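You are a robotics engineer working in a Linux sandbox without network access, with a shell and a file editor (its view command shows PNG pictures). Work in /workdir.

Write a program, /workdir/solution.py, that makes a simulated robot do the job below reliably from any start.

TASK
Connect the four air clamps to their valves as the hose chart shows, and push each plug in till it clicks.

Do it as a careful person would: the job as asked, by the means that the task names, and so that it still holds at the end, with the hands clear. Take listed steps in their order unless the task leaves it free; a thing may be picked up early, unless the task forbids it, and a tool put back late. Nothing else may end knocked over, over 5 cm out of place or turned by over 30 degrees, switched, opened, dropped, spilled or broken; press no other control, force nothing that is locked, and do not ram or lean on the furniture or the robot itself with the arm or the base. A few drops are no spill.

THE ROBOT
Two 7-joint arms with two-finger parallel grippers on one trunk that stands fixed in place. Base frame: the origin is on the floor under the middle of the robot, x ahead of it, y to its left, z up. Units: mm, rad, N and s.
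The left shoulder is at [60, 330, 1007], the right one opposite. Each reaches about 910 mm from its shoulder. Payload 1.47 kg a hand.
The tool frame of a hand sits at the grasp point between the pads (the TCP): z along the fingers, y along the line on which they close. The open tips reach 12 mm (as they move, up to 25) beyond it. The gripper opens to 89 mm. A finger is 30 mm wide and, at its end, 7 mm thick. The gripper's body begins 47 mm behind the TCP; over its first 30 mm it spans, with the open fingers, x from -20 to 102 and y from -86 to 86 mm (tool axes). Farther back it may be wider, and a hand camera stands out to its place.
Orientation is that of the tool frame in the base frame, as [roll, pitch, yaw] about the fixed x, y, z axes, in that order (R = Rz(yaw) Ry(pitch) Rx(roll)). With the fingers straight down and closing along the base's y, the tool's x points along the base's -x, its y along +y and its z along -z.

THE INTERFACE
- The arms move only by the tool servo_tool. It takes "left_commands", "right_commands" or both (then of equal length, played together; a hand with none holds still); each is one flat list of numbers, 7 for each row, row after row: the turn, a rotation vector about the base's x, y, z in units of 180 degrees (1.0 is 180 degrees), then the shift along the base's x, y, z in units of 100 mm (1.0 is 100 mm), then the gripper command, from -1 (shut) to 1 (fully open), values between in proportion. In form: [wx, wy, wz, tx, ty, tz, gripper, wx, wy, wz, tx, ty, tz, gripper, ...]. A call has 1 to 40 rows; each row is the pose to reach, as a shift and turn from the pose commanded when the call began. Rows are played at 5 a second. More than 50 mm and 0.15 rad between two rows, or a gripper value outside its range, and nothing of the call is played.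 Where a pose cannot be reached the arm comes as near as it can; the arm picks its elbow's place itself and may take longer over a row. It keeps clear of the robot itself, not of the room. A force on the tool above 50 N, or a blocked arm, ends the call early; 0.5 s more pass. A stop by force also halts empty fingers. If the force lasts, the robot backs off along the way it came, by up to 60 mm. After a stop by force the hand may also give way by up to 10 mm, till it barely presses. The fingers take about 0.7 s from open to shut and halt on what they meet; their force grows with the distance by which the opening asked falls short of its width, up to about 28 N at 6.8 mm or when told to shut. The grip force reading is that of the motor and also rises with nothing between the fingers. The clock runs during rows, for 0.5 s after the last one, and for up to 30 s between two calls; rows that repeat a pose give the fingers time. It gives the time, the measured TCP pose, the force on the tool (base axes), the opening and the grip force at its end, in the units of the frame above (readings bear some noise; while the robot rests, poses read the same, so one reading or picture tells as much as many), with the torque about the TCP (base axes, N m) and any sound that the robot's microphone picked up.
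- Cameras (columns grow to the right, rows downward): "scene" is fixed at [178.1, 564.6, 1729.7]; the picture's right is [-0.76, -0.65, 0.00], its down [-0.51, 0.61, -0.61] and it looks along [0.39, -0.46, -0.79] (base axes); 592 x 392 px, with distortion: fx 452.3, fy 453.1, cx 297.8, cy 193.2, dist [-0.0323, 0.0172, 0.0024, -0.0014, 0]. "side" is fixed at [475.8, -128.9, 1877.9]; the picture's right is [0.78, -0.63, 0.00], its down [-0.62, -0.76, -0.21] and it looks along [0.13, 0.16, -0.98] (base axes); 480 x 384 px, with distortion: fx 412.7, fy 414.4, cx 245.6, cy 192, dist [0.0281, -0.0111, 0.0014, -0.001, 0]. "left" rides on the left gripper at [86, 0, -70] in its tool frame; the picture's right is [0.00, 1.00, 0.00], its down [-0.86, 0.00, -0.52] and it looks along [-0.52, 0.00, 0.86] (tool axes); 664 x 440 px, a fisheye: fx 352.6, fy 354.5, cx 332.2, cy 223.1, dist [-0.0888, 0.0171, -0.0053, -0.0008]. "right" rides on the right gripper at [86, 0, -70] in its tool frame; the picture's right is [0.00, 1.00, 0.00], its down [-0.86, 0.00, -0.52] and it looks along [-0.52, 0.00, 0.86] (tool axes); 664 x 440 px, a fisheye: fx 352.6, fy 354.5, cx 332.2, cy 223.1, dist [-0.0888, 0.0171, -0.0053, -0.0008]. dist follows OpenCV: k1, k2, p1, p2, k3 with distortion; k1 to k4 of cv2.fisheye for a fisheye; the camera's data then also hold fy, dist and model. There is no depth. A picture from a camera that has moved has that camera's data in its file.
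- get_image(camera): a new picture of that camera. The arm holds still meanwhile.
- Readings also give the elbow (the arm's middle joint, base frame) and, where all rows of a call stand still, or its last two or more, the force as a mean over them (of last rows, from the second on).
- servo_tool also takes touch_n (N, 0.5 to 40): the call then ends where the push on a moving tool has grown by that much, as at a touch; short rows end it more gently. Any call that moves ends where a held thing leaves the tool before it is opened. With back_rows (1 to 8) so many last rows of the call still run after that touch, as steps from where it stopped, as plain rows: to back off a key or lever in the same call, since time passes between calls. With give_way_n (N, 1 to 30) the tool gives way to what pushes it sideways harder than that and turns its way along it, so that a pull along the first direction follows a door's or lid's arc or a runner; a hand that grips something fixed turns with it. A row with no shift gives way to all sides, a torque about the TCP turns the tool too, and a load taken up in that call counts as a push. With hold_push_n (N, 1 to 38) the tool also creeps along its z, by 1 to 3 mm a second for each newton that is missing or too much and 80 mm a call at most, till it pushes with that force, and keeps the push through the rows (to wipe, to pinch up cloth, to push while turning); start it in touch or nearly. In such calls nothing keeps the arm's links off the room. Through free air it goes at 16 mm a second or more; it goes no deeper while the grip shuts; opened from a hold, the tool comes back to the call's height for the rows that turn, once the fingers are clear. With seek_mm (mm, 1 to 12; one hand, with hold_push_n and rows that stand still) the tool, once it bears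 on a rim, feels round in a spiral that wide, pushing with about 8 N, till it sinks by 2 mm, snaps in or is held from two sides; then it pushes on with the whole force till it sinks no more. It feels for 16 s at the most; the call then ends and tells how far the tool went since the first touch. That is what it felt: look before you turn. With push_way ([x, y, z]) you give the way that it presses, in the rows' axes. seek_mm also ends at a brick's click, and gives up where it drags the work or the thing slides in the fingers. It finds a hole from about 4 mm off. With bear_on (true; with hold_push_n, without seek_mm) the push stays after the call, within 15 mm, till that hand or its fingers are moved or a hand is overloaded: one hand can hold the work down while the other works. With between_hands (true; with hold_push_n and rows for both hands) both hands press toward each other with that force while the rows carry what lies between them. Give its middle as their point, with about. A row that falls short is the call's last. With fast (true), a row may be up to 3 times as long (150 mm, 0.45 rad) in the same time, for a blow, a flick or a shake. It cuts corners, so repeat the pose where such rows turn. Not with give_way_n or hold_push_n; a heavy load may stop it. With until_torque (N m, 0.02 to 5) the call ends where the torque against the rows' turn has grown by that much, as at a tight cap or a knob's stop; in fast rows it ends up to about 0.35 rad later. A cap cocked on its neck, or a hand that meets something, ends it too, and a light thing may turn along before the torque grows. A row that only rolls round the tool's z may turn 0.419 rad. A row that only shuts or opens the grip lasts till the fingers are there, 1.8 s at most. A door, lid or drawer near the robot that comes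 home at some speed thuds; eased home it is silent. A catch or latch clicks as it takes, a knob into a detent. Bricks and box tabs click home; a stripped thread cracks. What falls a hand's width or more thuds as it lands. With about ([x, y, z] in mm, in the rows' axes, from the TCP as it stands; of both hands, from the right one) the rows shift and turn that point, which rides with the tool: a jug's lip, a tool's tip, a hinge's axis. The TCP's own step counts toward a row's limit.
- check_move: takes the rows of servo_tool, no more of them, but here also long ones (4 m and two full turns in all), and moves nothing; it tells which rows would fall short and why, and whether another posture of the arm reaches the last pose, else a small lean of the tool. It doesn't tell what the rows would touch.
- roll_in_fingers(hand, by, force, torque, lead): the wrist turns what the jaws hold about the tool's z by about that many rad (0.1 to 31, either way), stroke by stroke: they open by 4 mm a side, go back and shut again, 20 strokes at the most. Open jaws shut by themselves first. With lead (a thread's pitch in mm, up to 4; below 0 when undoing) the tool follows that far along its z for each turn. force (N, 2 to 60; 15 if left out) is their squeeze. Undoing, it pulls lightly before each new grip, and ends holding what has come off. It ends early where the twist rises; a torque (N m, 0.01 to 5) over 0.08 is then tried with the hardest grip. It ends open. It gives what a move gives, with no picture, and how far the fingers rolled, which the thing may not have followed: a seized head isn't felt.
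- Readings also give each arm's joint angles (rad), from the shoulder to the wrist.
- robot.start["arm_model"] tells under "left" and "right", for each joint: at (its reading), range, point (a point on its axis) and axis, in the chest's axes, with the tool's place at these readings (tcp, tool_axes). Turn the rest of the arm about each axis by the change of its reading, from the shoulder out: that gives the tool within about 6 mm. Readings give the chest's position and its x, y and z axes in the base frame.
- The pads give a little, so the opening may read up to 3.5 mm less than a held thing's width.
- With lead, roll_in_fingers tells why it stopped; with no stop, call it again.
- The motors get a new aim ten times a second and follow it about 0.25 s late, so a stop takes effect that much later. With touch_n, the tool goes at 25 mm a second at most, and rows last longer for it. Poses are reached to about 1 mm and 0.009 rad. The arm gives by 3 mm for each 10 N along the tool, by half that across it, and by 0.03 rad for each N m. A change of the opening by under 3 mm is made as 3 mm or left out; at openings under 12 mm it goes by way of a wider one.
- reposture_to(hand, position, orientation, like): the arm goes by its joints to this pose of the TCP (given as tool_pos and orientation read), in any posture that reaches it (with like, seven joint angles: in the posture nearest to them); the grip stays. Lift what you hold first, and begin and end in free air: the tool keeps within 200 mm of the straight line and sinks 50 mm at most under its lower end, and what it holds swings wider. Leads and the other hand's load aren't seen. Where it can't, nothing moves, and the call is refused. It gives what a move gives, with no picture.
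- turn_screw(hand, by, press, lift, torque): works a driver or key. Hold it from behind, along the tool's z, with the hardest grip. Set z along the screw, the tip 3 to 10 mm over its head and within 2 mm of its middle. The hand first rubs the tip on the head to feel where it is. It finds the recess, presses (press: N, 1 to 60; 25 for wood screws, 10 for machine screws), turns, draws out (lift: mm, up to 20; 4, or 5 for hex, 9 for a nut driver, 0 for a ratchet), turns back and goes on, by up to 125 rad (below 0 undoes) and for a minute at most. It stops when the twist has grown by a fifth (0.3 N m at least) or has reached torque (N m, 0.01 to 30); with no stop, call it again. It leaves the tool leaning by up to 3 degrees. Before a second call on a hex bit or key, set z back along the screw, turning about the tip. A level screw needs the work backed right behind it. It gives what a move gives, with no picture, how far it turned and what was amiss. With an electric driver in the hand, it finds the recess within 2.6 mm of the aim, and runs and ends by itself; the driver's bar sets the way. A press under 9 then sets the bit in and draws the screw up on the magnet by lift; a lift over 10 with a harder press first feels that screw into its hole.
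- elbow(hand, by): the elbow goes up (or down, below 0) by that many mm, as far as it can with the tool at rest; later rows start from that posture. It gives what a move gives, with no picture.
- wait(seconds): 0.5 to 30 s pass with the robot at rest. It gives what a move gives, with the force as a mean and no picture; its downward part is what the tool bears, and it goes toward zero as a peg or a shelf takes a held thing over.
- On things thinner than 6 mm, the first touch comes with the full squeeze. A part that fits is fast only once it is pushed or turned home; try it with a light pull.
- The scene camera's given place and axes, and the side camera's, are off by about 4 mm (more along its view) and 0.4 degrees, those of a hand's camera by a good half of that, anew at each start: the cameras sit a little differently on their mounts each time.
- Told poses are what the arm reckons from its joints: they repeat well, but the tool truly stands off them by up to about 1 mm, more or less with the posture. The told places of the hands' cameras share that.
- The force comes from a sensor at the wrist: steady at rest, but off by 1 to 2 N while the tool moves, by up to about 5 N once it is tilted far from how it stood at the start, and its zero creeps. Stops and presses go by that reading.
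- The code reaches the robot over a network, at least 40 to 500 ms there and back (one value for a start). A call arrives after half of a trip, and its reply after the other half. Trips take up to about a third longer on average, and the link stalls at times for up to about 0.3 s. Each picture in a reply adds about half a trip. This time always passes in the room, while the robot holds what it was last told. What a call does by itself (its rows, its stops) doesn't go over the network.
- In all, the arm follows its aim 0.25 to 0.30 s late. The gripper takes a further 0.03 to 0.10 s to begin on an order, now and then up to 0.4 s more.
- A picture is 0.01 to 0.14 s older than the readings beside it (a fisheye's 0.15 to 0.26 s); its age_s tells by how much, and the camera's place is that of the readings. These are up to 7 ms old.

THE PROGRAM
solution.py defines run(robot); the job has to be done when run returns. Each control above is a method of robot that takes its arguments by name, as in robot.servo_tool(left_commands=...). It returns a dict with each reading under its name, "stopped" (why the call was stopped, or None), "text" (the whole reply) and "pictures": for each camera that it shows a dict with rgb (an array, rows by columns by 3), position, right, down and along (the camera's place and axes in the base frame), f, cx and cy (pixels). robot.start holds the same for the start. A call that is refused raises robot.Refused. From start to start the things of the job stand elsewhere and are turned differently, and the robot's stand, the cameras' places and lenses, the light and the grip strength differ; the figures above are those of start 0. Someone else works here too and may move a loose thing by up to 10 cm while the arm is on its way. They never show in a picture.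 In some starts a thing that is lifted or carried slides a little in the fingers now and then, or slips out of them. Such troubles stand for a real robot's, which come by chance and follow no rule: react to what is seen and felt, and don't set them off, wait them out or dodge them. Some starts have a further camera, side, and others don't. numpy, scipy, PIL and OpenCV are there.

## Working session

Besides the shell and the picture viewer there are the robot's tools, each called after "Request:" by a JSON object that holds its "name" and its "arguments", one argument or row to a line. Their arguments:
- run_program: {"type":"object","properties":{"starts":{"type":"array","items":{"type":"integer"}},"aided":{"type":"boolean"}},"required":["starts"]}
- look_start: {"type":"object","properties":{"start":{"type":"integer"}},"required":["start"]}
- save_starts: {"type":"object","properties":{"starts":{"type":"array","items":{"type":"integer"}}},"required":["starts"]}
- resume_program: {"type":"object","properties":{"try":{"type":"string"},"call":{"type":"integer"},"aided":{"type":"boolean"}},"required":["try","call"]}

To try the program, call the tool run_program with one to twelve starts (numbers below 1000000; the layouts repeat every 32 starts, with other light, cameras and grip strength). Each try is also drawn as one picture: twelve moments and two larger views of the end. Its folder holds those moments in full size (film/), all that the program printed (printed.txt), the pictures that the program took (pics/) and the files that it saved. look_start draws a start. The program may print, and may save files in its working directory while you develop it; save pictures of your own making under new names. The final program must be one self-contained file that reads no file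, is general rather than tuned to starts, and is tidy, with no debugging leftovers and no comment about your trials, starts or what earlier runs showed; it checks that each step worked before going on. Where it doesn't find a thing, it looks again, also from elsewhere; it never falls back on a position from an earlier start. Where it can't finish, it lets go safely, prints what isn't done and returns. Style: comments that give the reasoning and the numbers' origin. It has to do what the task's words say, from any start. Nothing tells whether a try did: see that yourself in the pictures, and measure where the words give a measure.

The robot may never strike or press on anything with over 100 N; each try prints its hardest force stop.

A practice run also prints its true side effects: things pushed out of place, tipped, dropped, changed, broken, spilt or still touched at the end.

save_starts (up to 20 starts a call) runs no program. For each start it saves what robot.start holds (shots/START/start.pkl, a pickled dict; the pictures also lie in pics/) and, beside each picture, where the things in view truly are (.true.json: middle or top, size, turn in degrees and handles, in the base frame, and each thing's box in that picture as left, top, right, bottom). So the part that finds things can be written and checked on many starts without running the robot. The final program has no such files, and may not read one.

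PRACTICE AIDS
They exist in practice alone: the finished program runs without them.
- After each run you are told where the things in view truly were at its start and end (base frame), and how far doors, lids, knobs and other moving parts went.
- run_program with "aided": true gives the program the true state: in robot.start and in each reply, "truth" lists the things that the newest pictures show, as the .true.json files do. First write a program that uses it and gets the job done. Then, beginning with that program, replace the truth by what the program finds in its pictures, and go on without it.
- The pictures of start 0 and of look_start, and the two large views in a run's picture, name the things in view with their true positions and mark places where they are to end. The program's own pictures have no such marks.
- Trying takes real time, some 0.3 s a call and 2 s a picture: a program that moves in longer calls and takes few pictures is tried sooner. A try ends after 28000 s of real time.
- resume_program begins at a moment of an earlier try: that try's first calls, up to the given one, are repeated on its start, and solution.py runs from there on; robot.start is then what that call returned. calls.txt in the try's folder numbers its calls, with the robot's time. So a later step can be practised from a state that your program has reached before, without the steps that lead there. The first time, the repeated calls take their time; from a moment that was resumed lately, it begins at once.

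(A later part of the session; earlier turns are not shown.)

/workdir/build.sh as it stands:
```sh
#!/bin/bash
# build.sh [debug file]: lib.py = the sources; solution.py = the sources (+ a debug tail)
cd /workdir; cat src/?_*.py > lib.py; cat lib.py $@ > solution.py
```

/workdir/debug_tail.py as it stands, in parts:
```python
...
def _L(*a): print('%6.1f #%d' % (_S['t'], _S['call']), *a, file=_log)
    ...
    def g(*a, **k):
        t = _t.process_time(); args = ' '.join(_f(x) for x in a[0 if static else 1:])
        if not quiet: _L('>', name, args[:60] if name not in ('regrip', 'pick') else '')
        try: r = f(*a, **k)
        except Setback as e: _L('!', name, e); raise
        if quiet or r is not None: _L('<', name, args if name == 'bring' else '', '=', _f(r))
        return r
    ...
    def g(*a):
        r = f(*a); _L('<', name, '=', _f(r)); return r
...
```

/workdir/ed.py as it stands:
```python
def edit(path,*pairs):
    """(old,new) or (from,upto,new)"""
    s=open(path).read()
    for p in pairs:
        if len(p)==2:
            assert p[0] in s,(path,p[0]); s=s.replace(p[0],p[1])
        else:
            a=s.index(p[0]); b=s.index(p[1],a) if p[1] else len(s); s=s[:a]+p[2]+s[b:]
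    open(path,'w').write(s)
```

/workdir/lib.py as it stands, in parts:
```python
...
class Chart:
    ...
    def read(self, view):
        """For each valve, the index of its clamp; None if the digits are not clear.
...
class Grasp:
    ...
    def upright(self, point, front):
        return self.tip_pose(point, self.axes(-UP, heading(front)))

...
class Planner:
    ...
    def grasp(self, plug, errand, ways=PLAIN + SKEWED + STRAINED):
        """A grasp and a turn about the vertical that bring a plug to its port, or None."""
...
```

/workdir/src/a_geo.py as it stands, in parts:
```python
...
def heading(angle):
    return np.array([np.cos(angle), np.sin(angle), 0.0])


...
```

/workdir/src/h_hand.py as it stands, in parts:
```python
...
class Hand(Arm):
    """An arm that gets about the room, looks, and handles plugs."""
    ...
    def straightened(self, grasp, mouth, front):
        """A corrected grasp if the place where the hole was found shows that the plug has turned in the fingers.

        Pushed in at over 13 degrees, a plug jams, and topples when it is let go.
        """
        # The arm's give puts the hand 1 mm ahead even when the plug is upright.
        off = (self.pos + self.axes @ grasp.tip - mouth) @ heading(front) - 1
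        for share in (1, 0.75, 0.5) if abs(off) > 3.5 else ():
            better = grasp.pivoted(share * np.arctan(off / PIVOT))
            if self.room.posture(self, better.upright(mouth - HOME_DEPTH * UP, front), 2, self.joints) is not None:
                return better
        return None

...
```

```bash
cd /workdir && cat src/g_plan.py; cat debug_tail.py
```

```text
# ------------------------------------------------------------------ planning

GRASP_AT = 12.0             # the fingers' corner goes to the middle of the hexagon
GRASP_OPENING = 20.0        # 3.5 mm to spare on either side of the hexagon's corners
PIVOT = 24.0                # a held plug turns between the pads about a point this far behind its tip
CORNER_GAP = 0.5            # that corner over the bench when the fingers shut
HOME_DEPTH = 10.5           # a clicked plug's tip under the port's mouth
CROSSWISE = np.radians(86)  # the greatest slant at which the hand clears the plate at a clamp
# Ways to take a plug, best first: the slant between it and the fingers, and the skew
# by which the shutting fingers turn it on the bench.
PLAIN, SKEWED, STRAINED, AWKWARD = ([(np.radians(slant), np.radians(way * skew)) for slant, skew in ways
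                                     for way in ((1, -1) if skew else (1,))] for ways in (
    ((35, 0), (30, 0), (40, 0), (35, 10), (40, 10), (45, 0)),
    ((35, 20), (40, 20), (50, 0), (86, 0)),
    ((35, 30), (40, 30), (45, 20)),
    ((35, 40), (40, 40), (45, 30), (45, 40), (55, 0), (55, 20))))
# Where the camera stands off an upright plug, for the right arm. By choice it
# faces the robot: the fingers then shut along the row, and the arm reaches farthest.
FRONTS = np.radians([175, 185, 167, 160, 193, 145, 222, 130, 232])
# A hose that is laid out ends about this far (mm) from its first port, curled this much (rad) toward the robot.
LANDING, CURL = 188.0, 0.56
# Nearer to the robot than the plate's clamps (mm from its middle), a hanging plug could swing over the bench's edge.
HANG_LIMIT = -115.0
UPRIGHT = np.pi / 2
# Ways to tow a hose. LOW draws one end over the bench. HUNG lifts it all by one end, off whatever it lies on.
# FOLDED lifts it by its middle: two straight strands come untwisted and have no hook to take another hose along.
LOW, HUNG, FOLDED = range(3)


def holding(way, front, slant):
    """Tool axes that hold a plug pointing along way, the camera on its front side."""
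    return frame(np.cos(slant) * way - np.sin(slant) * front, np.sin(slant) * way + np.cos(slant) * front)


def corner_pose(point, axes):
    """The tool pose that puts the fingers' lowest corner at a point."""
    x = FINGER_HALF * np.clip(-50 * axes[2, 0], -1, 1)
    return point - axes @ [x, 0, FINGER_TIP], axes


def shifted(pose, shift):
    return pose[0] + shift, pose[1]


class Grasp:
    """How a lying plug is taken.

    By choice low from behind, by the fingers' corner: the fingers then stand only slant off the
    plug's axis, and the hand goes down between the other plugs once the plug is upright.
    Where the arm cannot get behind a plug, it is taken crosswise from above. The hand
    then lies level at the port, so the camera has to be on the hose's side.
    Fingers that come down askew turn the plug as they shut: found is the plug before that, plug after.
    """

    def __init__(self, found, floor, slant, skew=0.0):
        self.found, self.slant, self.skew, self.crosswise = found, slant, skew, slant == CROSSWISE
        self.plug = plug = found.turned(skew, GRASP_AT)
        # The hexagon's ends, 12 mm from the corner, stand out sideways by the skew.
        self.opening = GRASP_OPENING + 24 * np.sin(abs(skew))
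        axes = holding(plug.way, plug.top, slant)
        # The fingers have to stay over the port's collar, which their sloping end passes 9.6 mm from the corner.
        corner = plug.at(min(PLUG_TIP - HOME_DEPTH - min(9.6 * np.tan(slant), 2 * FINGER_HALF + 2), GRASP_AT))
        lowest = corner[2] + min(0, 2 * FINGER_HALF * axes[2, 0])
        corner = corner - plug.top * (lowest - floor - CORNER_GAP) / plug.top[2]
        self.pose = corner - axes @ [-FINGER_HALF, 0, FINGER_TIP], self.axes(plug.way, plug.top)
        self.hover = ((plug.at(5) + 75 * UP, frame(-UP, -plug.way)) if self.crosswise
                      else shifted(self.pose, 55 * UP - 30 * plug.way))
        self.looks = [shifted(self.hover, aside * found.side + 10 * UP) for aside in (30, -30)]
        # The plug's tip, its direction and the side that lay uppermost, in tool axes.
        self.tip, self.way, self.front = np.array([plug.at(PLUG_TIP) - self.pose[0], plug.way, plug.top]) @ self.pose[1]

    def has_room(self, bench):
        """Whether the bench is bare where fingers that are opened wide for a skew come down."""
        corners = self.plug.at(GRASP_AT, np.array([-1, 1]) * (self.opening / 2 + 4))
        return abs(self.skew) < 0.3 or bench.grid.sample(bench.room, corners).min() > 3

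    def pivoted(self, angle):
        """This grasp after the plug has turned in the fingers, its tip going away from the camera."""
        grasp, spin = copy.copy(self), turn(angle * np.cross(self.front, self.way))
        grasp.slant, grasp.way, grasp.front = self.slant - angle, spin @ self.way, spin @ self.front
        grasp.tip = self.tip + PIVOT * (grasp.way - self.way)
        return grasp

    def axes(self, way, front):
        return holding(way, front, self.slant) * ([-1, -1, 1] if self.crosswise else 1)

    def tip_pose(self, point, axes):
        return point - axes @ self.tip, axes

    def upright(self, point, front):
        return self.tip_pose(point, self.axes(-UP, heading(front)))

    def carry(self, stations):
        """Poses that take the plug through stations of (its tip's place, pitch, yaw)."""
        keys = np.array([np.r_[point, pitch, yaw] for point, pitch, yaw in stations])
        steps = [keys[0]]
        for last, key in zip(keys, keys[1:]):
            count = int(max(np.linalg.norm((key - last)[:3]) / 80, np.linalg.norm((key - last)[3:]) / 0.4)) + 1
            steps += list(np.linspace(last, key, count + 1)[1:])
        axes = [turn(UP * yaw) @ turn(self.plug.side * (pitch - self.plug.tilt)) @ self.pose[1] for *_, pitch, yaw in steps]
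        return [self.tip_pose(step[:3], a) for step, a in zip(steps, axes)]


class Errand:
    """Where a plug has to go.

    A hose's first plug has a direction outward from its port in which the rest
    of the hose is to be laid; its second has the anchor, the first one's port.
    """

    def __init__(self, arm, port, anchor=None, outward=None):
        self.arm, self.port, self.mouth, self.outward = arm, port, arm.plate.mouth(port), outward
        self.anchor = None if anchor is None else arm.plate.mouth(anchor)

    def fronts(self):
        """Where the camera may stand off the upright plug, best first."""
        fronts = -self.arm.side * FRONTS
        if self.outward is None:
            return fronts
        # A hose stays where it is laid if its plug ends up turned to suit; else its twist swings it round.
        return sorted(fronts, key=lambda front: abs(wrap(front - self.outward - self.arm.side * np.radians(98))))

    def hang(self):
        """Where the first plug is held for the whole hose to hang clear of the bench."""
        return self.mouth + 300 * heading(self.outward) + 240 * UP

    def route(self, grasp, yaw, standing=None):
        """Poses from the bench, or from the mouth that the plug is standing in, to just over the port.

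        Turns are made with the fingers straight down, where they cost the least reach.
        Standing plugs reach 35 mm over the mouths, and their hoses about 90 mm.
        """
        tip, steep = grasp.plug.at(PLUG_TIP), UPRIGHT - grasp.slant
        stations = [(tip + 25 * UP, grasp.plug.tilt, 0)]
        if self.anchor is None:
            # A hose remembers its fold: carried low, it flips its other plug onto the plate.
            # So it is hung up, that plug is set down, and the hose is drawn straight toward the port.
            way, inward = heading(self.outward), yaw + wrap(self.outward + np.pi - grasp.plug.angle - yaw)
            if standing is None:
                stations += [((tip + self.hang()) / 2 + 105 * UP, 0.4, inward / 2)]
            else:
                stations = [(standing + 25 * UP, UPRIGHT, 0), (standing + 220 * UP, steep, 0)]
            stations += [(self.hang() + 40 * grasp.crosswise * UP, steep, inward), (self.mouth + 220 * way + 140 * UP, UPRIGHT, inward),
                         (self.mouth + 30 * way + 95 * UP, UPRIGHT, yaw)]
        else:
            # An arc over the anchor leaves the hose no slack to snag with.
            stations += [(0.7 * tip + 0.3 * self.anchor + 140 * UP, steep, 0.15 * yaw),
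                         (self.anchor + 180 * UP, steep, 0.9 * yaw), (self.mouth + 105 * UP, UPRIGHT, yaw)]
        poses = grasp.carry(stations + [(self.mouth + 55 * UP, UPRIGHT, yaw), (self.mouth + 22 * UP, UPRIGHT, yaw)])
        return poses[:1] + [self.arm.drawn_in(pose) for pose in poses[1:-1]] + poses[-1:]


# A way to lay a hose out: the first plug's errand, where the second will land, and how crowded that is (0 to 60).
Lane = collections.namedtuple("Lane", "errand spot crowding")


class Planner:
    """Finds grasps and routes that one arm can follow."""

    def __init__(self, arm, room):
        self.arm, self.room, self.plate = arm, room, arm.plate

    def lying(self, point, angle):
        return Plug(None, np.r_[point[:2], self.plate.bench + PLUG_AXIS], angle, 0)

    def reaches(self, poses, gap=4):
        return self.room.track(self.arm, self.room.posture(self.arm, poses[0], gap), poses[1:], gap) is not None

    def takes(self, grasp, onward=()):
        """Whether the arm can make a grasp, with reach to spare for a closer look's corrections, and go on."""
        return (self.arm.span(*grasp.pose) < WRIST_REACH + 22 and self.room.fingers_fit(grasp.pose, grasp.opening)
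                and all(self.room.fingers_fit(self.arm.drawn_in(look), FULL_OPENING) for look in grasp.looks)
                and self.reaches([self.arm.drawn_in(grasp.hover), grasp.pose, *onward]))

    def grasp(self, plug, errand, ways=PLAIN + SKEWED + STRAINED):
        """A grasp and a turn about the vertical that bring a plug to its port, or None."""
        for way in ways:
            grasp = Grasp(plug, self.plate.bench, *way)
            if not self.takes(grasp):
                continue
            for front in errand.fronts():
                down = grasp.upright(errand.mouth - HOME_DEPTH * UP, front)
                if not self.reaches([down]):
                    continue
                short = wrap(front - grasp.plug.angle)
                for yaw in (short, short - 2 * np.pi * np.sign(short)):
                    if abs(yaw) < 5.3 and self.takes(grasp, errand.route(grasp, yaw) + [down]):
                        return grasp, yaw
        return None

    def unplugging(self, port, errand):
        """A grasp of a standing plug, its pose, and the route and turn that lay its hose out anew; or None."""
        mouth = self.plate.mouth(port)
        for slant, front, goal in itertools.product(np.radians([35, 30, 40, 50]), -self.arm.side * FRONTS, errand.fronts()[:3]):
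            grasp = Grasp(self.lying(mouth, front), self.plate.bench, slant)
            pose = grasp.upright(mouth - HOME_DEPTH * UP, front)
            route = errand.route(grasp, goal - front, mouth)
            if self.reaches([pose] + route + [grasp.upright(errand.mouth - HOME_DEPTH * UP, goal)]):
                return grasp, pose, route, goal - front
        return None

    def lanes(self, bench, link, own):
        """Directions from a link's outer port to lay its hose in, the roomiest first.

        The hose's own plugs, and what can be traced from them, are no obstacles.
        """
        room = bench.room_without(own)
        mouth, second = self.plate.mouth(link[0]), Errand(self.arm, link[1], link[0])
        options = []
        for angle in self.arm.side * np.radians(np.arange(45, 116, 5)):
            # The hose leaves the hand on the side away from the robot, and lands 0.06 rad off that way.
            errand = Errand(self.arm, link[0], outward=angle + 0.06 * self.arm.side)
            spot = self.lying(mouth + LANDING * heading(angle), angle + CURL * self.arm.side)
            gaps = bench.grid.sample(room, np.r_[spot.at(np.arange(-60, 46, 15.0)),
                                                 spot.neck + np.outer([30, 60, 90], heading(angle))])
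            crowding = 60 - np.minimum(gaps, 45).mean() - 0.5 * min(gaps.min(), 30)
            # Laid toward the robot, a hose tends to swing on to the bench's edge.
            crowding += 10 * abs(abs(angle) - 1.45) + 50 * max(0, abs(angle) - 1.8)
            if self.plate.local(errand.hang())[0] > HANG_LIMIT:
                options.append((crowding, angle, errand, spot))
        for crowding, angle, errand, spot in sorted(options):
            hanging = (errand.hang() + 30 * UP, frame(-UP, -heading(angle)))
            if self.reaches([hanging]) and self.grasp(spot, second):
                yield Lane(errand, spot, crowding)

    def staging_spots(self, bench, plug, own, errand, angles, way):
        """A few bare places beside the plate from which a loose hose's plug can be brought to its port.

        At an angle of 0 degrees the plug points away from the robot, at 90 toward the plate.
        """
        side, options = self.arm.side, []
        # A folded hose leaves its old place whole, and needs a strip as long and as wide as its fold.
        rooms, length, width = (bench.room_without(own), 175, 16) if way == FOLDED else (bench.room, 45, 0)
        for x, y, angle in itertools.product(range(-120, 140, 20), range(200, 440, 20), angles):
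            spot = self.lying(self.plate.centre + [x, side * y, 0], -side * np.radians(angle))
            room = bench.grid.sample(rooms, spot.at(np.arange(45, -length, -21))).min() - width
            # The hose's loop, 180 mm behind the plug, has to stay on the bench, which reaches as far as the plate.
            if room > 12 and self.plate.local(spot.at(-180))[0] > -140:
                options.append((max(0, 40 - room) / 5 + np.linalg.norm(spot.neck - plug.neck) / 200
                                + abs(angle - 70) / 60 + abs(wrap(spot.angle - plug.angle)) / 2, len(options), spot))
        spots = []
        for _, _, spot in sorted(options):
            # A margin of 25 mm and 15 degrees, since a towed plug does not land exactly.
            beyond = Grasp(self.lying(spot.neck + [25, 0, 0], spot.angle - side * 0.25), self.plate.bench,
                           CROSSWISE if np.cos(spot.angle) < -0.1 else PLAIN[1][0])
            if (all(spot.distance(other) > 35 for other in spots)
                    and self.reaches([beyond.pose]) and self.grasp(spot, errand)):
                spots.append(spot)
                if len(spots) == 4:
                    break
        return spots

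    def towing(self, grip, lead, spot, yaw, way):
        """Poses that lay a plug on a spot, the fingers being lead mm behind its neck; or None.

        The plug is lifted, set down on its tip, and laid by drawing the hose back.
        """
        start, axes = grip
        end = spot.at(-lead) + (3 - PLUG_AXIS) * UP
        lift = (max(lead, 30) + 45) * UP
        over = end + (lead + 25) * spot.way + lift
        # Each key is a place of the fingers' corner and the share of the turn that is made by then.
        keys = {LOW: [(start + lift, 0), (over, 1)],
                HUNG: [(start + lift, 0), (start + 300 * UP, 0.5), (end - 100 * spot.way + 300 * UP, 1), (over, 1)],
                FOLDED: [(start + 25 * UP, 0), (start + 290 * UP, 0), (over + 60 * UP, 1), (over, 1)]}[way]
        keys = np.array([np.r_[point, share] for point, share in keys + [(end + 15 * spot.way + 6 * UP, 1)]])
        steps = np.concatenate([np.linspace(a, b, 6, endpoint=False) for a, b in zip(keys, keys[1:])] + [keys[-1:]])
        poses = [corner_pose(step[:3], turn(UP * yaw * step[3]) @ axes) for step in steps]
        if way != LOW:
            poses[1:18] = [self.arm.drawn_in(pose) for pose in poses[1:18]]
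            if self.plate.local(poses[12][0])[0] < HANG_LIMIT:
                return None
        poses.append(corner_pose(end, poses[-1][1]))
        return poses if self.reaches([corner_pose(*grip)] + poses, 6) else None

    def holds(self, bench, plug, way):
        """Ways to hold a plug's hose, or else the plug itself, best first: lead, point, heading and tool axes."""
        course = bench.course(plug)
        # A twisted hose, which is what gets hung up, crosses itself close behind its boots: that would be two strands.
        costs = ({index: 0.5 * abs(index - 34.5) for index in range(31, 39)} if way == FOLDED
                 else {index: 0.3 * index + 10 * (way == HUNG and index < 10) for index in range(4, 17)})
        places = [(cost, PLUG_BOOT + HOSE_STEP * index, course[index], azimuth(course[index - 1] - course[index + 1]),
                   (0, -25, 25, -50, 50)) for index, cost in costs.items()]
        if way != FOLDED:
            places.append((6, -GRASP_AT, plug.at(GRASP_AT)[:2], plug.angle, (0,)))
        things = np.maximum(np.maximum(*bench.colour.values()), bench.steel)
        options = []
        for cost, lead, point, angle, skews in places:
            cost += 20 * max(bench.spots(things, np.r_[point, angle], lattice(range(-14, 15, 2), (side,)))
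                             for side in (-17, -14, -11, -8, 8, 11, 14, 17))
            options += [(cost + abs(skew) / 30 + abs(slant - 80) / 40, lead, *point, angle + np.radians(skew), slant, flip)
                        for skew, slant, flip in itertools.product(skews, (90, 70, 110, 55, 42), (0, np.pi))]
        tried = set()
        for _, lead, x, y, angle, slant, flip in sorted(options):
            point, axes = np.array([x, y, self.plate.bench + CORNER_GAP]), holding(heading(angle + flip), UP, np.radians(slant))
            # Holds that differ by less than 20 mm and 0.3 rad would fare alike.
            key = (lead // 20, round(angle / 0.3), slant, flip)
            if key not in tried and self.room.fingers_fit(corner_pose(point, axes), GRASP_OPENING):
                tried.add(key)
                # At its middle, a folded hose runs square to its plugs.
                yield lead, point, angle + (way == FOLDED) * bench.fold(plug) * np.pi / 2, axes

    def tow(self, bench, plug, spots, way):
        """A pose to take hold in, the poses that lay a plug on one of the spots, and whether the plug is held; or None."""
        for lead, point, angle, axes in self.holds(bench, plug, way) if spots else []:
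            take = corner_pose(point, axes)
            for spot in spots if self.reaches([shifted(take, 60 * UP), take], 6) else []:
                poses = self.towing((point, axes), lead, spot, wrap(spot.angle - angle), way)
                if poses:
                    return take, poses, lead < 0
        return None


# ======== DEBUG TAIL ========
import time as _t, pickle as _pk, traceback as _tb
np.set_printoptions(precision=1, suppress=True, linewidth=200)
_log = open('log.txt', 'w', buffering=1); _S = {'t': 0, 'n': 0, 'call': 0}
def _L(*a): print('%6.1f #%d' % (_S['t'], _S['call']), *a, file=_log)
def _f(v):
    if isinstance(v, Plug): return '%s(%.0f,%.0f,%.0f|%.2f)' % ((v.colour or 's')[0], v.neck[0], v.neck[1], np.degrees(v.angle), v.score) + ('t%.0f' % np.degrees(v.tilt) if v.tilt else '')
    if isinstance(v, Grasp): return 'G[%s %.0f]' % (_f(v.plug), np.degrees(v.slant))
    if isinstance(v, Errand): return 'E' + _f(v.port) + ('' if v.outward is None else '@%.0f' % np.degrees(v.outward))
    if isinstance(v, Arm): return v.name[0]
    if isinstance(v, (Map, View)): return '.'
    if isinstance(v, tuple) and len(v) == 3 and v[0] in ('clamp', 'valve') if isinstance(v, tuple) and v and isinstance(v[0], str) else False: return '%s%d%s' % (v[0][0].upper(), v[1] + 1, v[2][0])
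    if isinstance(v, np.ndarray): return 'R' if v.shape == (3, 3) else str(v) if v.size < 17 else 'arr'
    if isinstance(v, (list, tuple)): return '(' + ' '.join(_f(x) for x in v[:9]) + ')'
    if isinstance(v, (float, np.floating)): return '%.2f' % v
    return str(v)[:150]
def _wrap(cls, name, quiet=False):
    raw = cls.__dict__.get(name)
    if raw is None: return
    static = isinstance(raw, staticmethod); f = getattr(cls, name)
    def g(*a, **k):
        t = _t.process_time(); args = ' '.join(_f(x) for x in a[0 if static else 1:])
        if not quiet: _L('>', name, args[:60] if name not in ('regrip', 'pick') else '')
        try: r = f(*a, **k)
        except Setback as e: _L('!', name, e); raise
        if quiet or r is not None: _L('<', name, args if name == 'bring' else '', '=', _f(r))
        return r
    setattr(cls, name, staticmethod(g) if static else g)
for _n in 'find_plate read_chart tow pick regrip unplug park'.split(): _wrap(Hand, _n)
_sg = Hand.slide
def _slide(h, g, c):
    r = _sg(h, g, c); _L('< sight = %s/%.1f' % ('?' if r is None else '%.1f' % r, h.plate.centre[2] - (h.pos + h.axes @ (g.tip + (r or 0) * g.way))[2])); return r
Hand.slide = _slide
_dw = Hand.insert
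def _ins(h, g, route, front, port):
    _L('errand', _f(port), 'front %.0f slant %.0f skew %.0f' % (np.degrees(front) % 360, np.degrees(g.slant), np.degrees(g.skew))); _dw(h, g, route, front, port)
    if 'truth' in h.robot.start:
        h.look(); m = h.plate.mouth(port); T = _S['truth']; T = T['things'] if isinstance(T, dict) else T
        _L('truez', [t['centre'][2] for t in T if 'plug' in t['name'] and np.hypot(*(t['centre'] - m)[:2]) < 6])
Hand.insert = _ins
_ac = Map.anchor_cost
def _acost(m, p, a):
    r = _ac(m, p, a); _L('anchor_cost', _f(p), '%.1f' % r); return r
Map.anchor_cost = _acost
for _n in 'inspect press_home straightened'.split(): _wrap(Hand, _n, True)
_se = Hand.seat
def _seat(h, g, a, f):
    r, w = _se(h, g, a, f); _L('way', w); return r, w
Hand.seat = _seat
_ih = Hand.is_in_hole
def _hole(h, rest):
    P = []; send = h.send
    def spy(rows): send(rows); P.append(h.pos @ h.axes[:, 1] * 0 + h.pos @ side)
    side = h.axes[:, 1]; h.send = spy
    try: r = _ih(h, rest)
    finally: del h.send
    _L('< hole = %s %.1f' % (r, P[0] - P[1])); return r
Hand.is_in_hole = _hole
for _n in 'begin finish verify read_chart'.split(): _wrap(Job, _n)
for _n in 'bring'.split(): _wrap(Job, _n, True)
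for _n in 'staging_spots'.split(): _wrap(Planner, _n, True)
def _wrapf(name):
    f = globals()[name]
    def g(*a):
        r = f(*a); _L('<', name, '=', _f(r)); return r
    globals()[name] = g
_br = Job.bring
def _bring(j, h, b, p, e, *a):
    _L('clutter %.2f' % clutter(b, p), 'u', b.uncovered(p)); return _br(j, h, b, p, e, *a)
Job.bring = _bring
for _n in 'hoses free_end plugged'.split(): _wrapf(_n)
_tw = Job.tow
def _tow(j, h, b, p, s, w):
    _L('towing', 'LHF'[w], _f(p), len(s)); return _tw(j, h, b, p, s, w)
Job.tow = _tow
def _draw(m, plugs, k=1.3):
    im = np.uint8(np.clip(m.rgb * 1.2, 0, 255))[..., ::-1].copy(); k = k * (1 if m.grid.step < 1 else m.grid.step); im = cv2.resize(im, None, fx=k, fy=k)[::-1, ::-1].copy(); H, W = im.shape[:2]
    def px(p): g = ((np.asarray(p)[:2] - m.grid.origin) / m.grid.step + .5) * k; return (int(round(W - g[1] - .5)), int(round(H - g[0] - .5)))
    for p in plugs:
        cv2.polylines(im, [np.array([px(p.at(a, l)) for a, l in ((0, -6.3), (23, -6.3), (32, 0), (23, 6.3), (0, 6.3))])], True, (0, 0, 255), 1)
        cv2.putText(im, '%.2f' % p.score, px(p.at(36)), 0, .4, (0, 90, 0), 1)
    cv2.putText(im, '#%d %.0fs' % (_S['call'], _S['t']), (5, 18), 0, .6, (0, 0, 255), 2)
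    return im
_plugs = Map.plugs
def _pl(m, *a, **k):
    r = _plugs(m, *a, **k); _L('plugs', _f(r))
    cv2.imwrite('%s_%04d.jpg' % ('m' if m.grid.step >= 1 else 'c', _S['call']), _draw(m, r)); return r
Map.plugs = _pl
class _Spy:
    def __init__(s, r): s.r = r; s.start = r.start; s.Refused = r.Refused
    def __getattr__(s, n):
        def g(**k):
            _S['call'] += 1; r = getattr(s.r, n)(**k); _S['t'] = r.get('time', _S['t']); _S['truth'] = r.get('truth')
            h = k.get('hand') or ('left' if 'left_commands' in k else 'right' if 'right_commands' in k else None)
            if h: _L('   ', n[:5], len(k.get(h + '_commands', [])) // 7, np.array(r[h + '_tool_pos']), 'F', np.array(r[h + '_force']), 'w', r[h + '_width'], 'q', np.array(r[h + '_joint angles']), r['stopped'] or '', r.get('heard') or '', 'SHORT' if 'short' in r['text'] or 'reach' in r['text'] else '')
            elif r.get('heard'): _L('   ', n, r['heard'])
            return r
        return g
_run = run
def run(robot):
    t = _t.time(); import builtins
    globals()['print'] = lambda *a, **k: builtins.print(*a, **k) if k else (builtins.print(*a), _L('PRINT', *a))
    try: _run(_Spy(robot))
    except Exception: _tb.print_exc(file=_log); print(_tb.format_exc()[-400:])
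    print('end t=%.0f real=%.0f calls=%d' % (_S['t'], _t.time() - t, _S['call']))
```

```bash
cd /workdir && cat > e.py <<'EOF'
from ed import edit
edit('src/h_hand.py',
("""        # The arm's give puts the hand 1 mm ahead even when the plug is upright.
        off = (self.pos + self.axes @ grasp.tip - mouth) @ heading(front) - 1
        for share in (1, 0.75, 0.5) if abs(off) > 3.5 else ():""",
"""        # The arm's give puts the hand 0.5 mm ahead even when the plug is upright; 3 mm more are 7 degrees.
        off = (self.pos + self.axes @ grasp.tip - mouth) @ heading(front) - 0.5
        for share in (1, 0.75, 0.5) if abs(off) > 3 else ():"""))
EOF
PYTHONPATH=. python3 e.py
python3 - <<'EOF'
s=open('/workdir/debug_tail.py').read()
if 'def _strt' not in s:
    s=s.replace("_se = Hand.seat\n","""_so = Hand.straightened
def _strt(h, g, m, f):
    _L('offs %.1f' % ((h.pos + h.axes @ g.tip - m) @ heading(f))); return _so(h, g, m, f)
Hand.straightened = _strt
_se = Hand.seat
""")
    open('/workdir/debug_tail.py','w').write(s)
EOF
./build.sh debug_tail.py && python3 -c "import solution" && cat lg.py && cat src/e_arm.py
```

```text
import sys,re
# compact log: one line per step
run=sys.argv[1]; t0=float(sys.argv[2]) if len(sys.argv)>2 else 0; t1=float(sys.argv[3]) if len(sys.argv)>3 else 1e9
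out=[];cur=None
for l in open(f'runs/{run}/log.txt'):
    m=re.match(r' *([\d.]+) #(\d+) (.*)',l)
    if not m: out.append(l.rstrip()); continue
    t,c,r=float(m[1]),m[2],m[3].strip()
    if not t0<=t<=t1: continue
    if r.startswith('> begin') or r.startswith('> finish'):
        out.append('%4.0f #%s %s %s'%(t,c,r[2:3].upper(),r.split()[2])); continue
    if not out: out.append('')
    if r.startswith('< bring'):
        p=r.split(); s=' %s %s%s'%(p[4],p[5][2:].rstrip(')') if p[-1]=='False' else '','' if p[-1]=='True' else '-')
        if not out[-1].endswith(s): out[-1]+=s
    elif r.startswith('< free_end') and r.endswith('None'): out[-1]+=' fe=None'
    elif r.startswith('< sight'):
        a,b=r.split()[-1].split('/'); b=float(b)
        if a=='?' or (b<-10 and abs(float(a))>2.5) or (b>-10 and not 4.5<b<7) : out[-1]+=' %s/%.0f'%(a,b)
    elif r.startswith('< inspect') and ')t' in r: out[-1]+=' '+r[r.index(')t')+1:]
    elif r.startswith('< press_home') and 'False' in r: out[-1]+=' NOTHOME'
    elif r.startswith('< seat') and 'None' in r: out[-1]+=' x'
    elif r.startswith('< straightened') and 'None' not in r: out[-1]+=' STR'+r.split()[-1][:-1]
    elif r.startswith('< hole') and float(r.split()[-1])>1.6: out[-1]+=' h'+r.split()[-1]
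    elif r.startswith('clutter'): p=r.split(); out[-1]+=(' c'+p[1])*(float(p[1])>.3)+(' u'+p[3])*(float(p[3])<200)
    elif r.startswith('errand'): out[-1]+=' >'+r.split()[1]+'/'+r.split()[5]+('s'+r.split()[7] if r.split()[7:] not in ([],['0'],['-0']) else '')+('f'+r.split()[3] if r.split()[3] not in ('175','185') else '')
    elif r.startswith('truez'): out[-1]+=' z'+r[7:-1].replace('.0','') if not re.search('80[5-7]',r) else ''
    elif r.startswith('> turn_round'): out[-1]+=' TURN'
    elif r.startswith('< plugged'): v=[float(x) for x in r[r.index('[')+1:-1].split()]; out[-1]+=' CHK(%d,%.1f)'%(sum(x>0 for x in v),min(v,key=abs))
    elif r.startswith('> regrip'): out[-1]+=' rg'
    elif r.startswith('> tow'): out[-1]+=' TOW'
    elif r.startswith('> unplug'): out[-1]+=' UNPLUG'
    elif r.startswith('PRINT tr'): out[-1]+=' !'+r[24:62].replace('fingers shut to','shut').replace(', which is not','')
    elif r.startswith(('servo','repos','wait')):
        for w in ('pop','thud','crack','force','blocked','left the'):
            if w in r and 'as was asked' not in r: out[-1]+=' [%s#%s]'%(w,c)
last=None
for o in out:
    if o[10:]!=last: print(o)
    last=o[10:]


# ------------------------------------------------------------------ the arms

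FULL_OPENING = 89.0
FINGER_TIP = 24.7           # the nearly shut fingers' ends lie this far beyond the TCP
FINGER_HALF = 15.0          # half a finger's width
WRIST = 247.0               # the wrist lies this far behind the TCP
WRIST_REACH = 685.0         # and works well up to this far from the shoulder
CAMERA_AT = np.array([86.0, 0.0, -70.0])
CAMERA_TILT = 0.543         # the camera looks this far (rad) from the tool's z toward its -x
ELBOW_UP = np.array([0.6, 0.6, -0.3, 1.6, 0.0, 1.0, 0.0])   # the posture that all others are sought near
# Balls (x, y, z, radius in tool axes) that cover the hand behind its fingers, and the camera.
HAND_BALLS = np.array([(0, -28, -30, 18), (0, 28, -30, 18), (0, -50, -60, 20), (0, 50, -60, 20), (0, 0, -60, 20),
                       (8, 0, -85, 30), (0, -28, -105, 35), (0, 28, -105, 35), (0, 0, -150, 42),
                       (-38, 0, -92, 22), (-38, 0, -104, 20),
                       (0, 0, -200, 44), (0, 0, -250, 50), (94, 0, -83, 22), (62, 0, -115, 14)], float)


class Setback(Exception):
    """A step did not work out; the job goes on from a fresh look."""


def aimed(eye, target, top):
    """The tool pose that puts the camera at eye, with the picture's top toward top."""
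    axes = frame(target - eye, top) @ turn([0, CAMERA_TILT, 0])
    return eye - axes @ CAMERA_AT, axes


class Arm:
    """One arm: its kinematics, its last readings and its moves."""

    def __init__(self, robot, name):
        self.robot, self.name, self.side = robot, name, 1 if name == "left" else -1
        start = robot.start
        model, chest = start["arm_model"][name], np.array(start["chest axes"], float).T
        self.rest, self.limits = np.array(model["at"]), np.array(model["range"])
        self.pivots = np.array(model["point"]) @ chest.T + start["chest position"]
        self.spindles = np.array([unit(chest @ a) for a in model["axis"]])
        self.crosses = np.array([np.cross(np.eye(3), a) for a in self.spindles])
        self.rest_pos = chest @ model["tcp"] + start["chest position"]
        self.rest_axes = Rotation.from_matrix(chest @ np.array(model["tool_axes"]).T).as_matrix()
        self.opening = FULL_OPENING
        self.mount, self.gains = np.zeros(6), None
        self.plate = None
        self.sounds = ""
        self.note(start)

    def note(self, reply):
        self.pos = np.array(reply[self.name + "_tool_pos"], float)
        self.axes = Rotation.from_euler("xyz", reply[self.name + "_orientation"]).as_matrix()
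        self.force = np.array(reply[self.name + "_force"], float)
        self.joints = np.array(reply[self.name + "_joint angles"], float)
        self.width, self.stopped = reply[self.name + "_width"], reply["stopped"]
        self.sounds += str(reply.get("heard") or "")

    def heard(self, sound):
        """Whether a sound was heard since it was last forgotten."""
        return sound in self.sounds

    def forget(self, sound):
        self.sounds = self.sounds.replace(sound, "")

    def forward(self, joints):
        """The tool's position and axes, and each joint's point and axis."""
        change = (joints - self.rest)[:, None, None]
        turns = np.eye(3) + np.sin(change) * self.crosses + (1 - np.cos(change)) * self.crosses @ self.crosses
        axes, shift, pivots, spindles = np.eye(3), np.zeros(3), np.zeros((7, 3)), np.zeros((7, 3))
        for i in range(7):
            pivots[i], spindles[i] = axes @ self.pivots[i] + shift, axes @ self.spindles[i]
            axes = axes @ turns[i]
            shift = pivots[i] - axes @ self.pivots[i]
        return axes @ self.rest_pos + shift, axes @ self.rest_axes, pivots, spindles

    def span(self, pos, axes):
        return np.linalg.norm(pos - WRIST * axes[:, 2] - self.pivots[0])

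    def solve(self, pos, axes, near=None):
        """Joint angles for a pose, or None: the elbow-up ones, or those next to near."""
        if self.span(pos, axes) > WRIST_REACH + 35:
            return None
        low, high = self.limits[:, 0] + 0.08, self.limits[:, 1] - 0.08
        low[3] = 0.55       # the elbow stays bent: stretched out, the arm cannot steer its tool
        joints = (ELBOW_UP if near is None else near).copy()
        for count in range(50):
            here, here_axes, pivots, spindles = self.forward(joints)
            error = np.r_[(pos - here) / 300, turn_between(here_axes, axes)]
            if np.abs(error).max() < 2e-3 and (near is not None or count > 10):
                joints[6] = wrap(joints[6]) if near is None else joints[6]
                return joints if low[6] < joints[6] < high[6] else None
            jacobian = np.vstack([np.cross(spindles, here - pivots).T / 300, spindles.T])
            for _ in range(2):
                inverse = jacobian.T @ np.linalg.inv(jacobian @ jacobian.T + 1e-3 * np.eye(6))
                step = inverse @ error
                if near is None and count < 30:
                    step += 0.3 * (np.eye(7) - inverse @ jacobian)[:, :6] @ (ELBOW_UP - joints)[:6]
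                stuck = np.r_[(((joints <= low) & (step < 0)) | ((joints >= high) & (step > 0)))[:6], False]
                if not stuck.any():
                    break
                jacobian[:, stuck] = 0
            joints += step / max(1, np.abs(step).max() / 0.4)
            joints[:6] = np.clip(joints, low, high)[:6]
        return None

    def drawn_in(self, pose):
        """A pose, moved level toward the shoulder as far as the arm's reach needs."""
        pos, axes = pose
        arm = pos - WRIST * axes[:, 2] - self.pivots[0]
        excess = np.hypot(*arm[:2]) - np.sqrt(WRIST_REACH ** 2 - arm[2] ** 2)
        return pos - max(excess, 0) * heading(azimuth(arm)), axes

    def balls(self, joints):
        """Centres and radii of balls that cover the hand, the wrist and the forearm."""
        pos, axes, pivots, _ = self.forward(joints)
        forearm = np.linspace(pivots[3], pivots[5], 5)
        return np.r_[pos + HAND_BALLS[:, :3] @ axes.T, forearm], np.r_[HAND_BALLS[:, 3], [60] * 5]

    def send(self, rows, **options):
        """Plays rows of (turn, shift) from the pose last commanded."""
        grip = float(np.clip(2 * self.opening / FULL_OPENING - 1, -1, 1))
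        numbers = [float(v) for spin, shift in rows for v in (*spin / np.pi, *shift / 100, grip)]
        try:
            self.note(self.robot.servo_tool(**{self.name + "_commands": numbers}, **options))
        except self.robot.Refused as refusal:
            raise Setback(f"the {self.name} arm was refused a move ({refusal})")

    def follow(self, poses, step=40.0, rest=0, **options):
        """Goes through poses in straight lines, in rows of at most step mm and 0.13 rad.

        The last row is repeated rest times, for the arm to settle.
        """
        waypoints, (pos, axes) = [], (self.pos, self.axes)
        for next_pos, next_axes in poses:
            spin = turn_between(axes, next_axes)
            count = int(max(np.linalg.norm(next_pos - pos) / step, np.linalg.norm(spin) / 0.13)) + 1
            waypoints += [(pos + (next_pos - pos) * k / count, turn(spin * k / count) @ axes)
                          for k in range(1, count + 1)]
            pos, axes = next_pos, next_axes
        waypoints += waypoints[-1:] * rest
        for first in range(0, len(waypoints), 40):
            self.send([(turn_between(self.axes, a), p - self.pos) for p, a in waypoints[first:first + 40]], **options)
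            if self.stopped:
                break

    def travel(self, *poses, step=40.0, rest=0):
        """Follows poses through free air and makes sure of having arrived."""
        self.follow(poses, step, rest)
        pos, axes = poses[-1]
        # Rows count from the pose commanded, which lay off the true one if the hand began under load.
        if not self.stopped and 4 < np.linalg.norm(pos - self.pos) < 25 and np.linalg.norm(self.force) < 5:
            self.follow(poses[-1:], step, rest)
        if self.stopped or np.linalg.norm(pos - self.pos) > 8 or np.linalg.norm(turn_between(self.axes, axes)) > 0.1:
            raise Setback(f"the {self.name} arm fell short of a pose ({self.stopped})")

    def swing(self, joints):
        """Goes to a posture by the joints."""
        pos, axes, _, _ = self.forward(joints)
        try:
            self.note(self.robot.reposture_to(
                hand=self.name, position=pos.tolist(), like=joints.tolist(),
                orientation=Rotation.from_matrix(axes).as_euler("xyz").tolist()))
        except self.robot.Refused:
            # Rows through the same postures do as well, only more slowly.
            self.travel(*[self.forward(step)[:2] for step in np.linspace(self.joints, joints, 13)[1:]])
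        if self.stopped:
            raise Setback(f"the {self.name} arm was stopped ({self.stopped})")

    def set_opening(self, opening):
        self.opening = opening
        if abs(self.width - opening) > 1:
            self.send([(np.zeros(3), np.zeros(3))] * 2)

    def look(self):
        # A picture is up to 0.26 s old, so the hand has to stand still before it.
        self.note(self.robot.wait(seconds=0.5))
        picture = self.robot.get_image(camera=self.name)["pictures"][self.name]
        if self.gains is None:
            self.gains = white_balance(picture)
        return View(picture, self.mount, self.gains)
```

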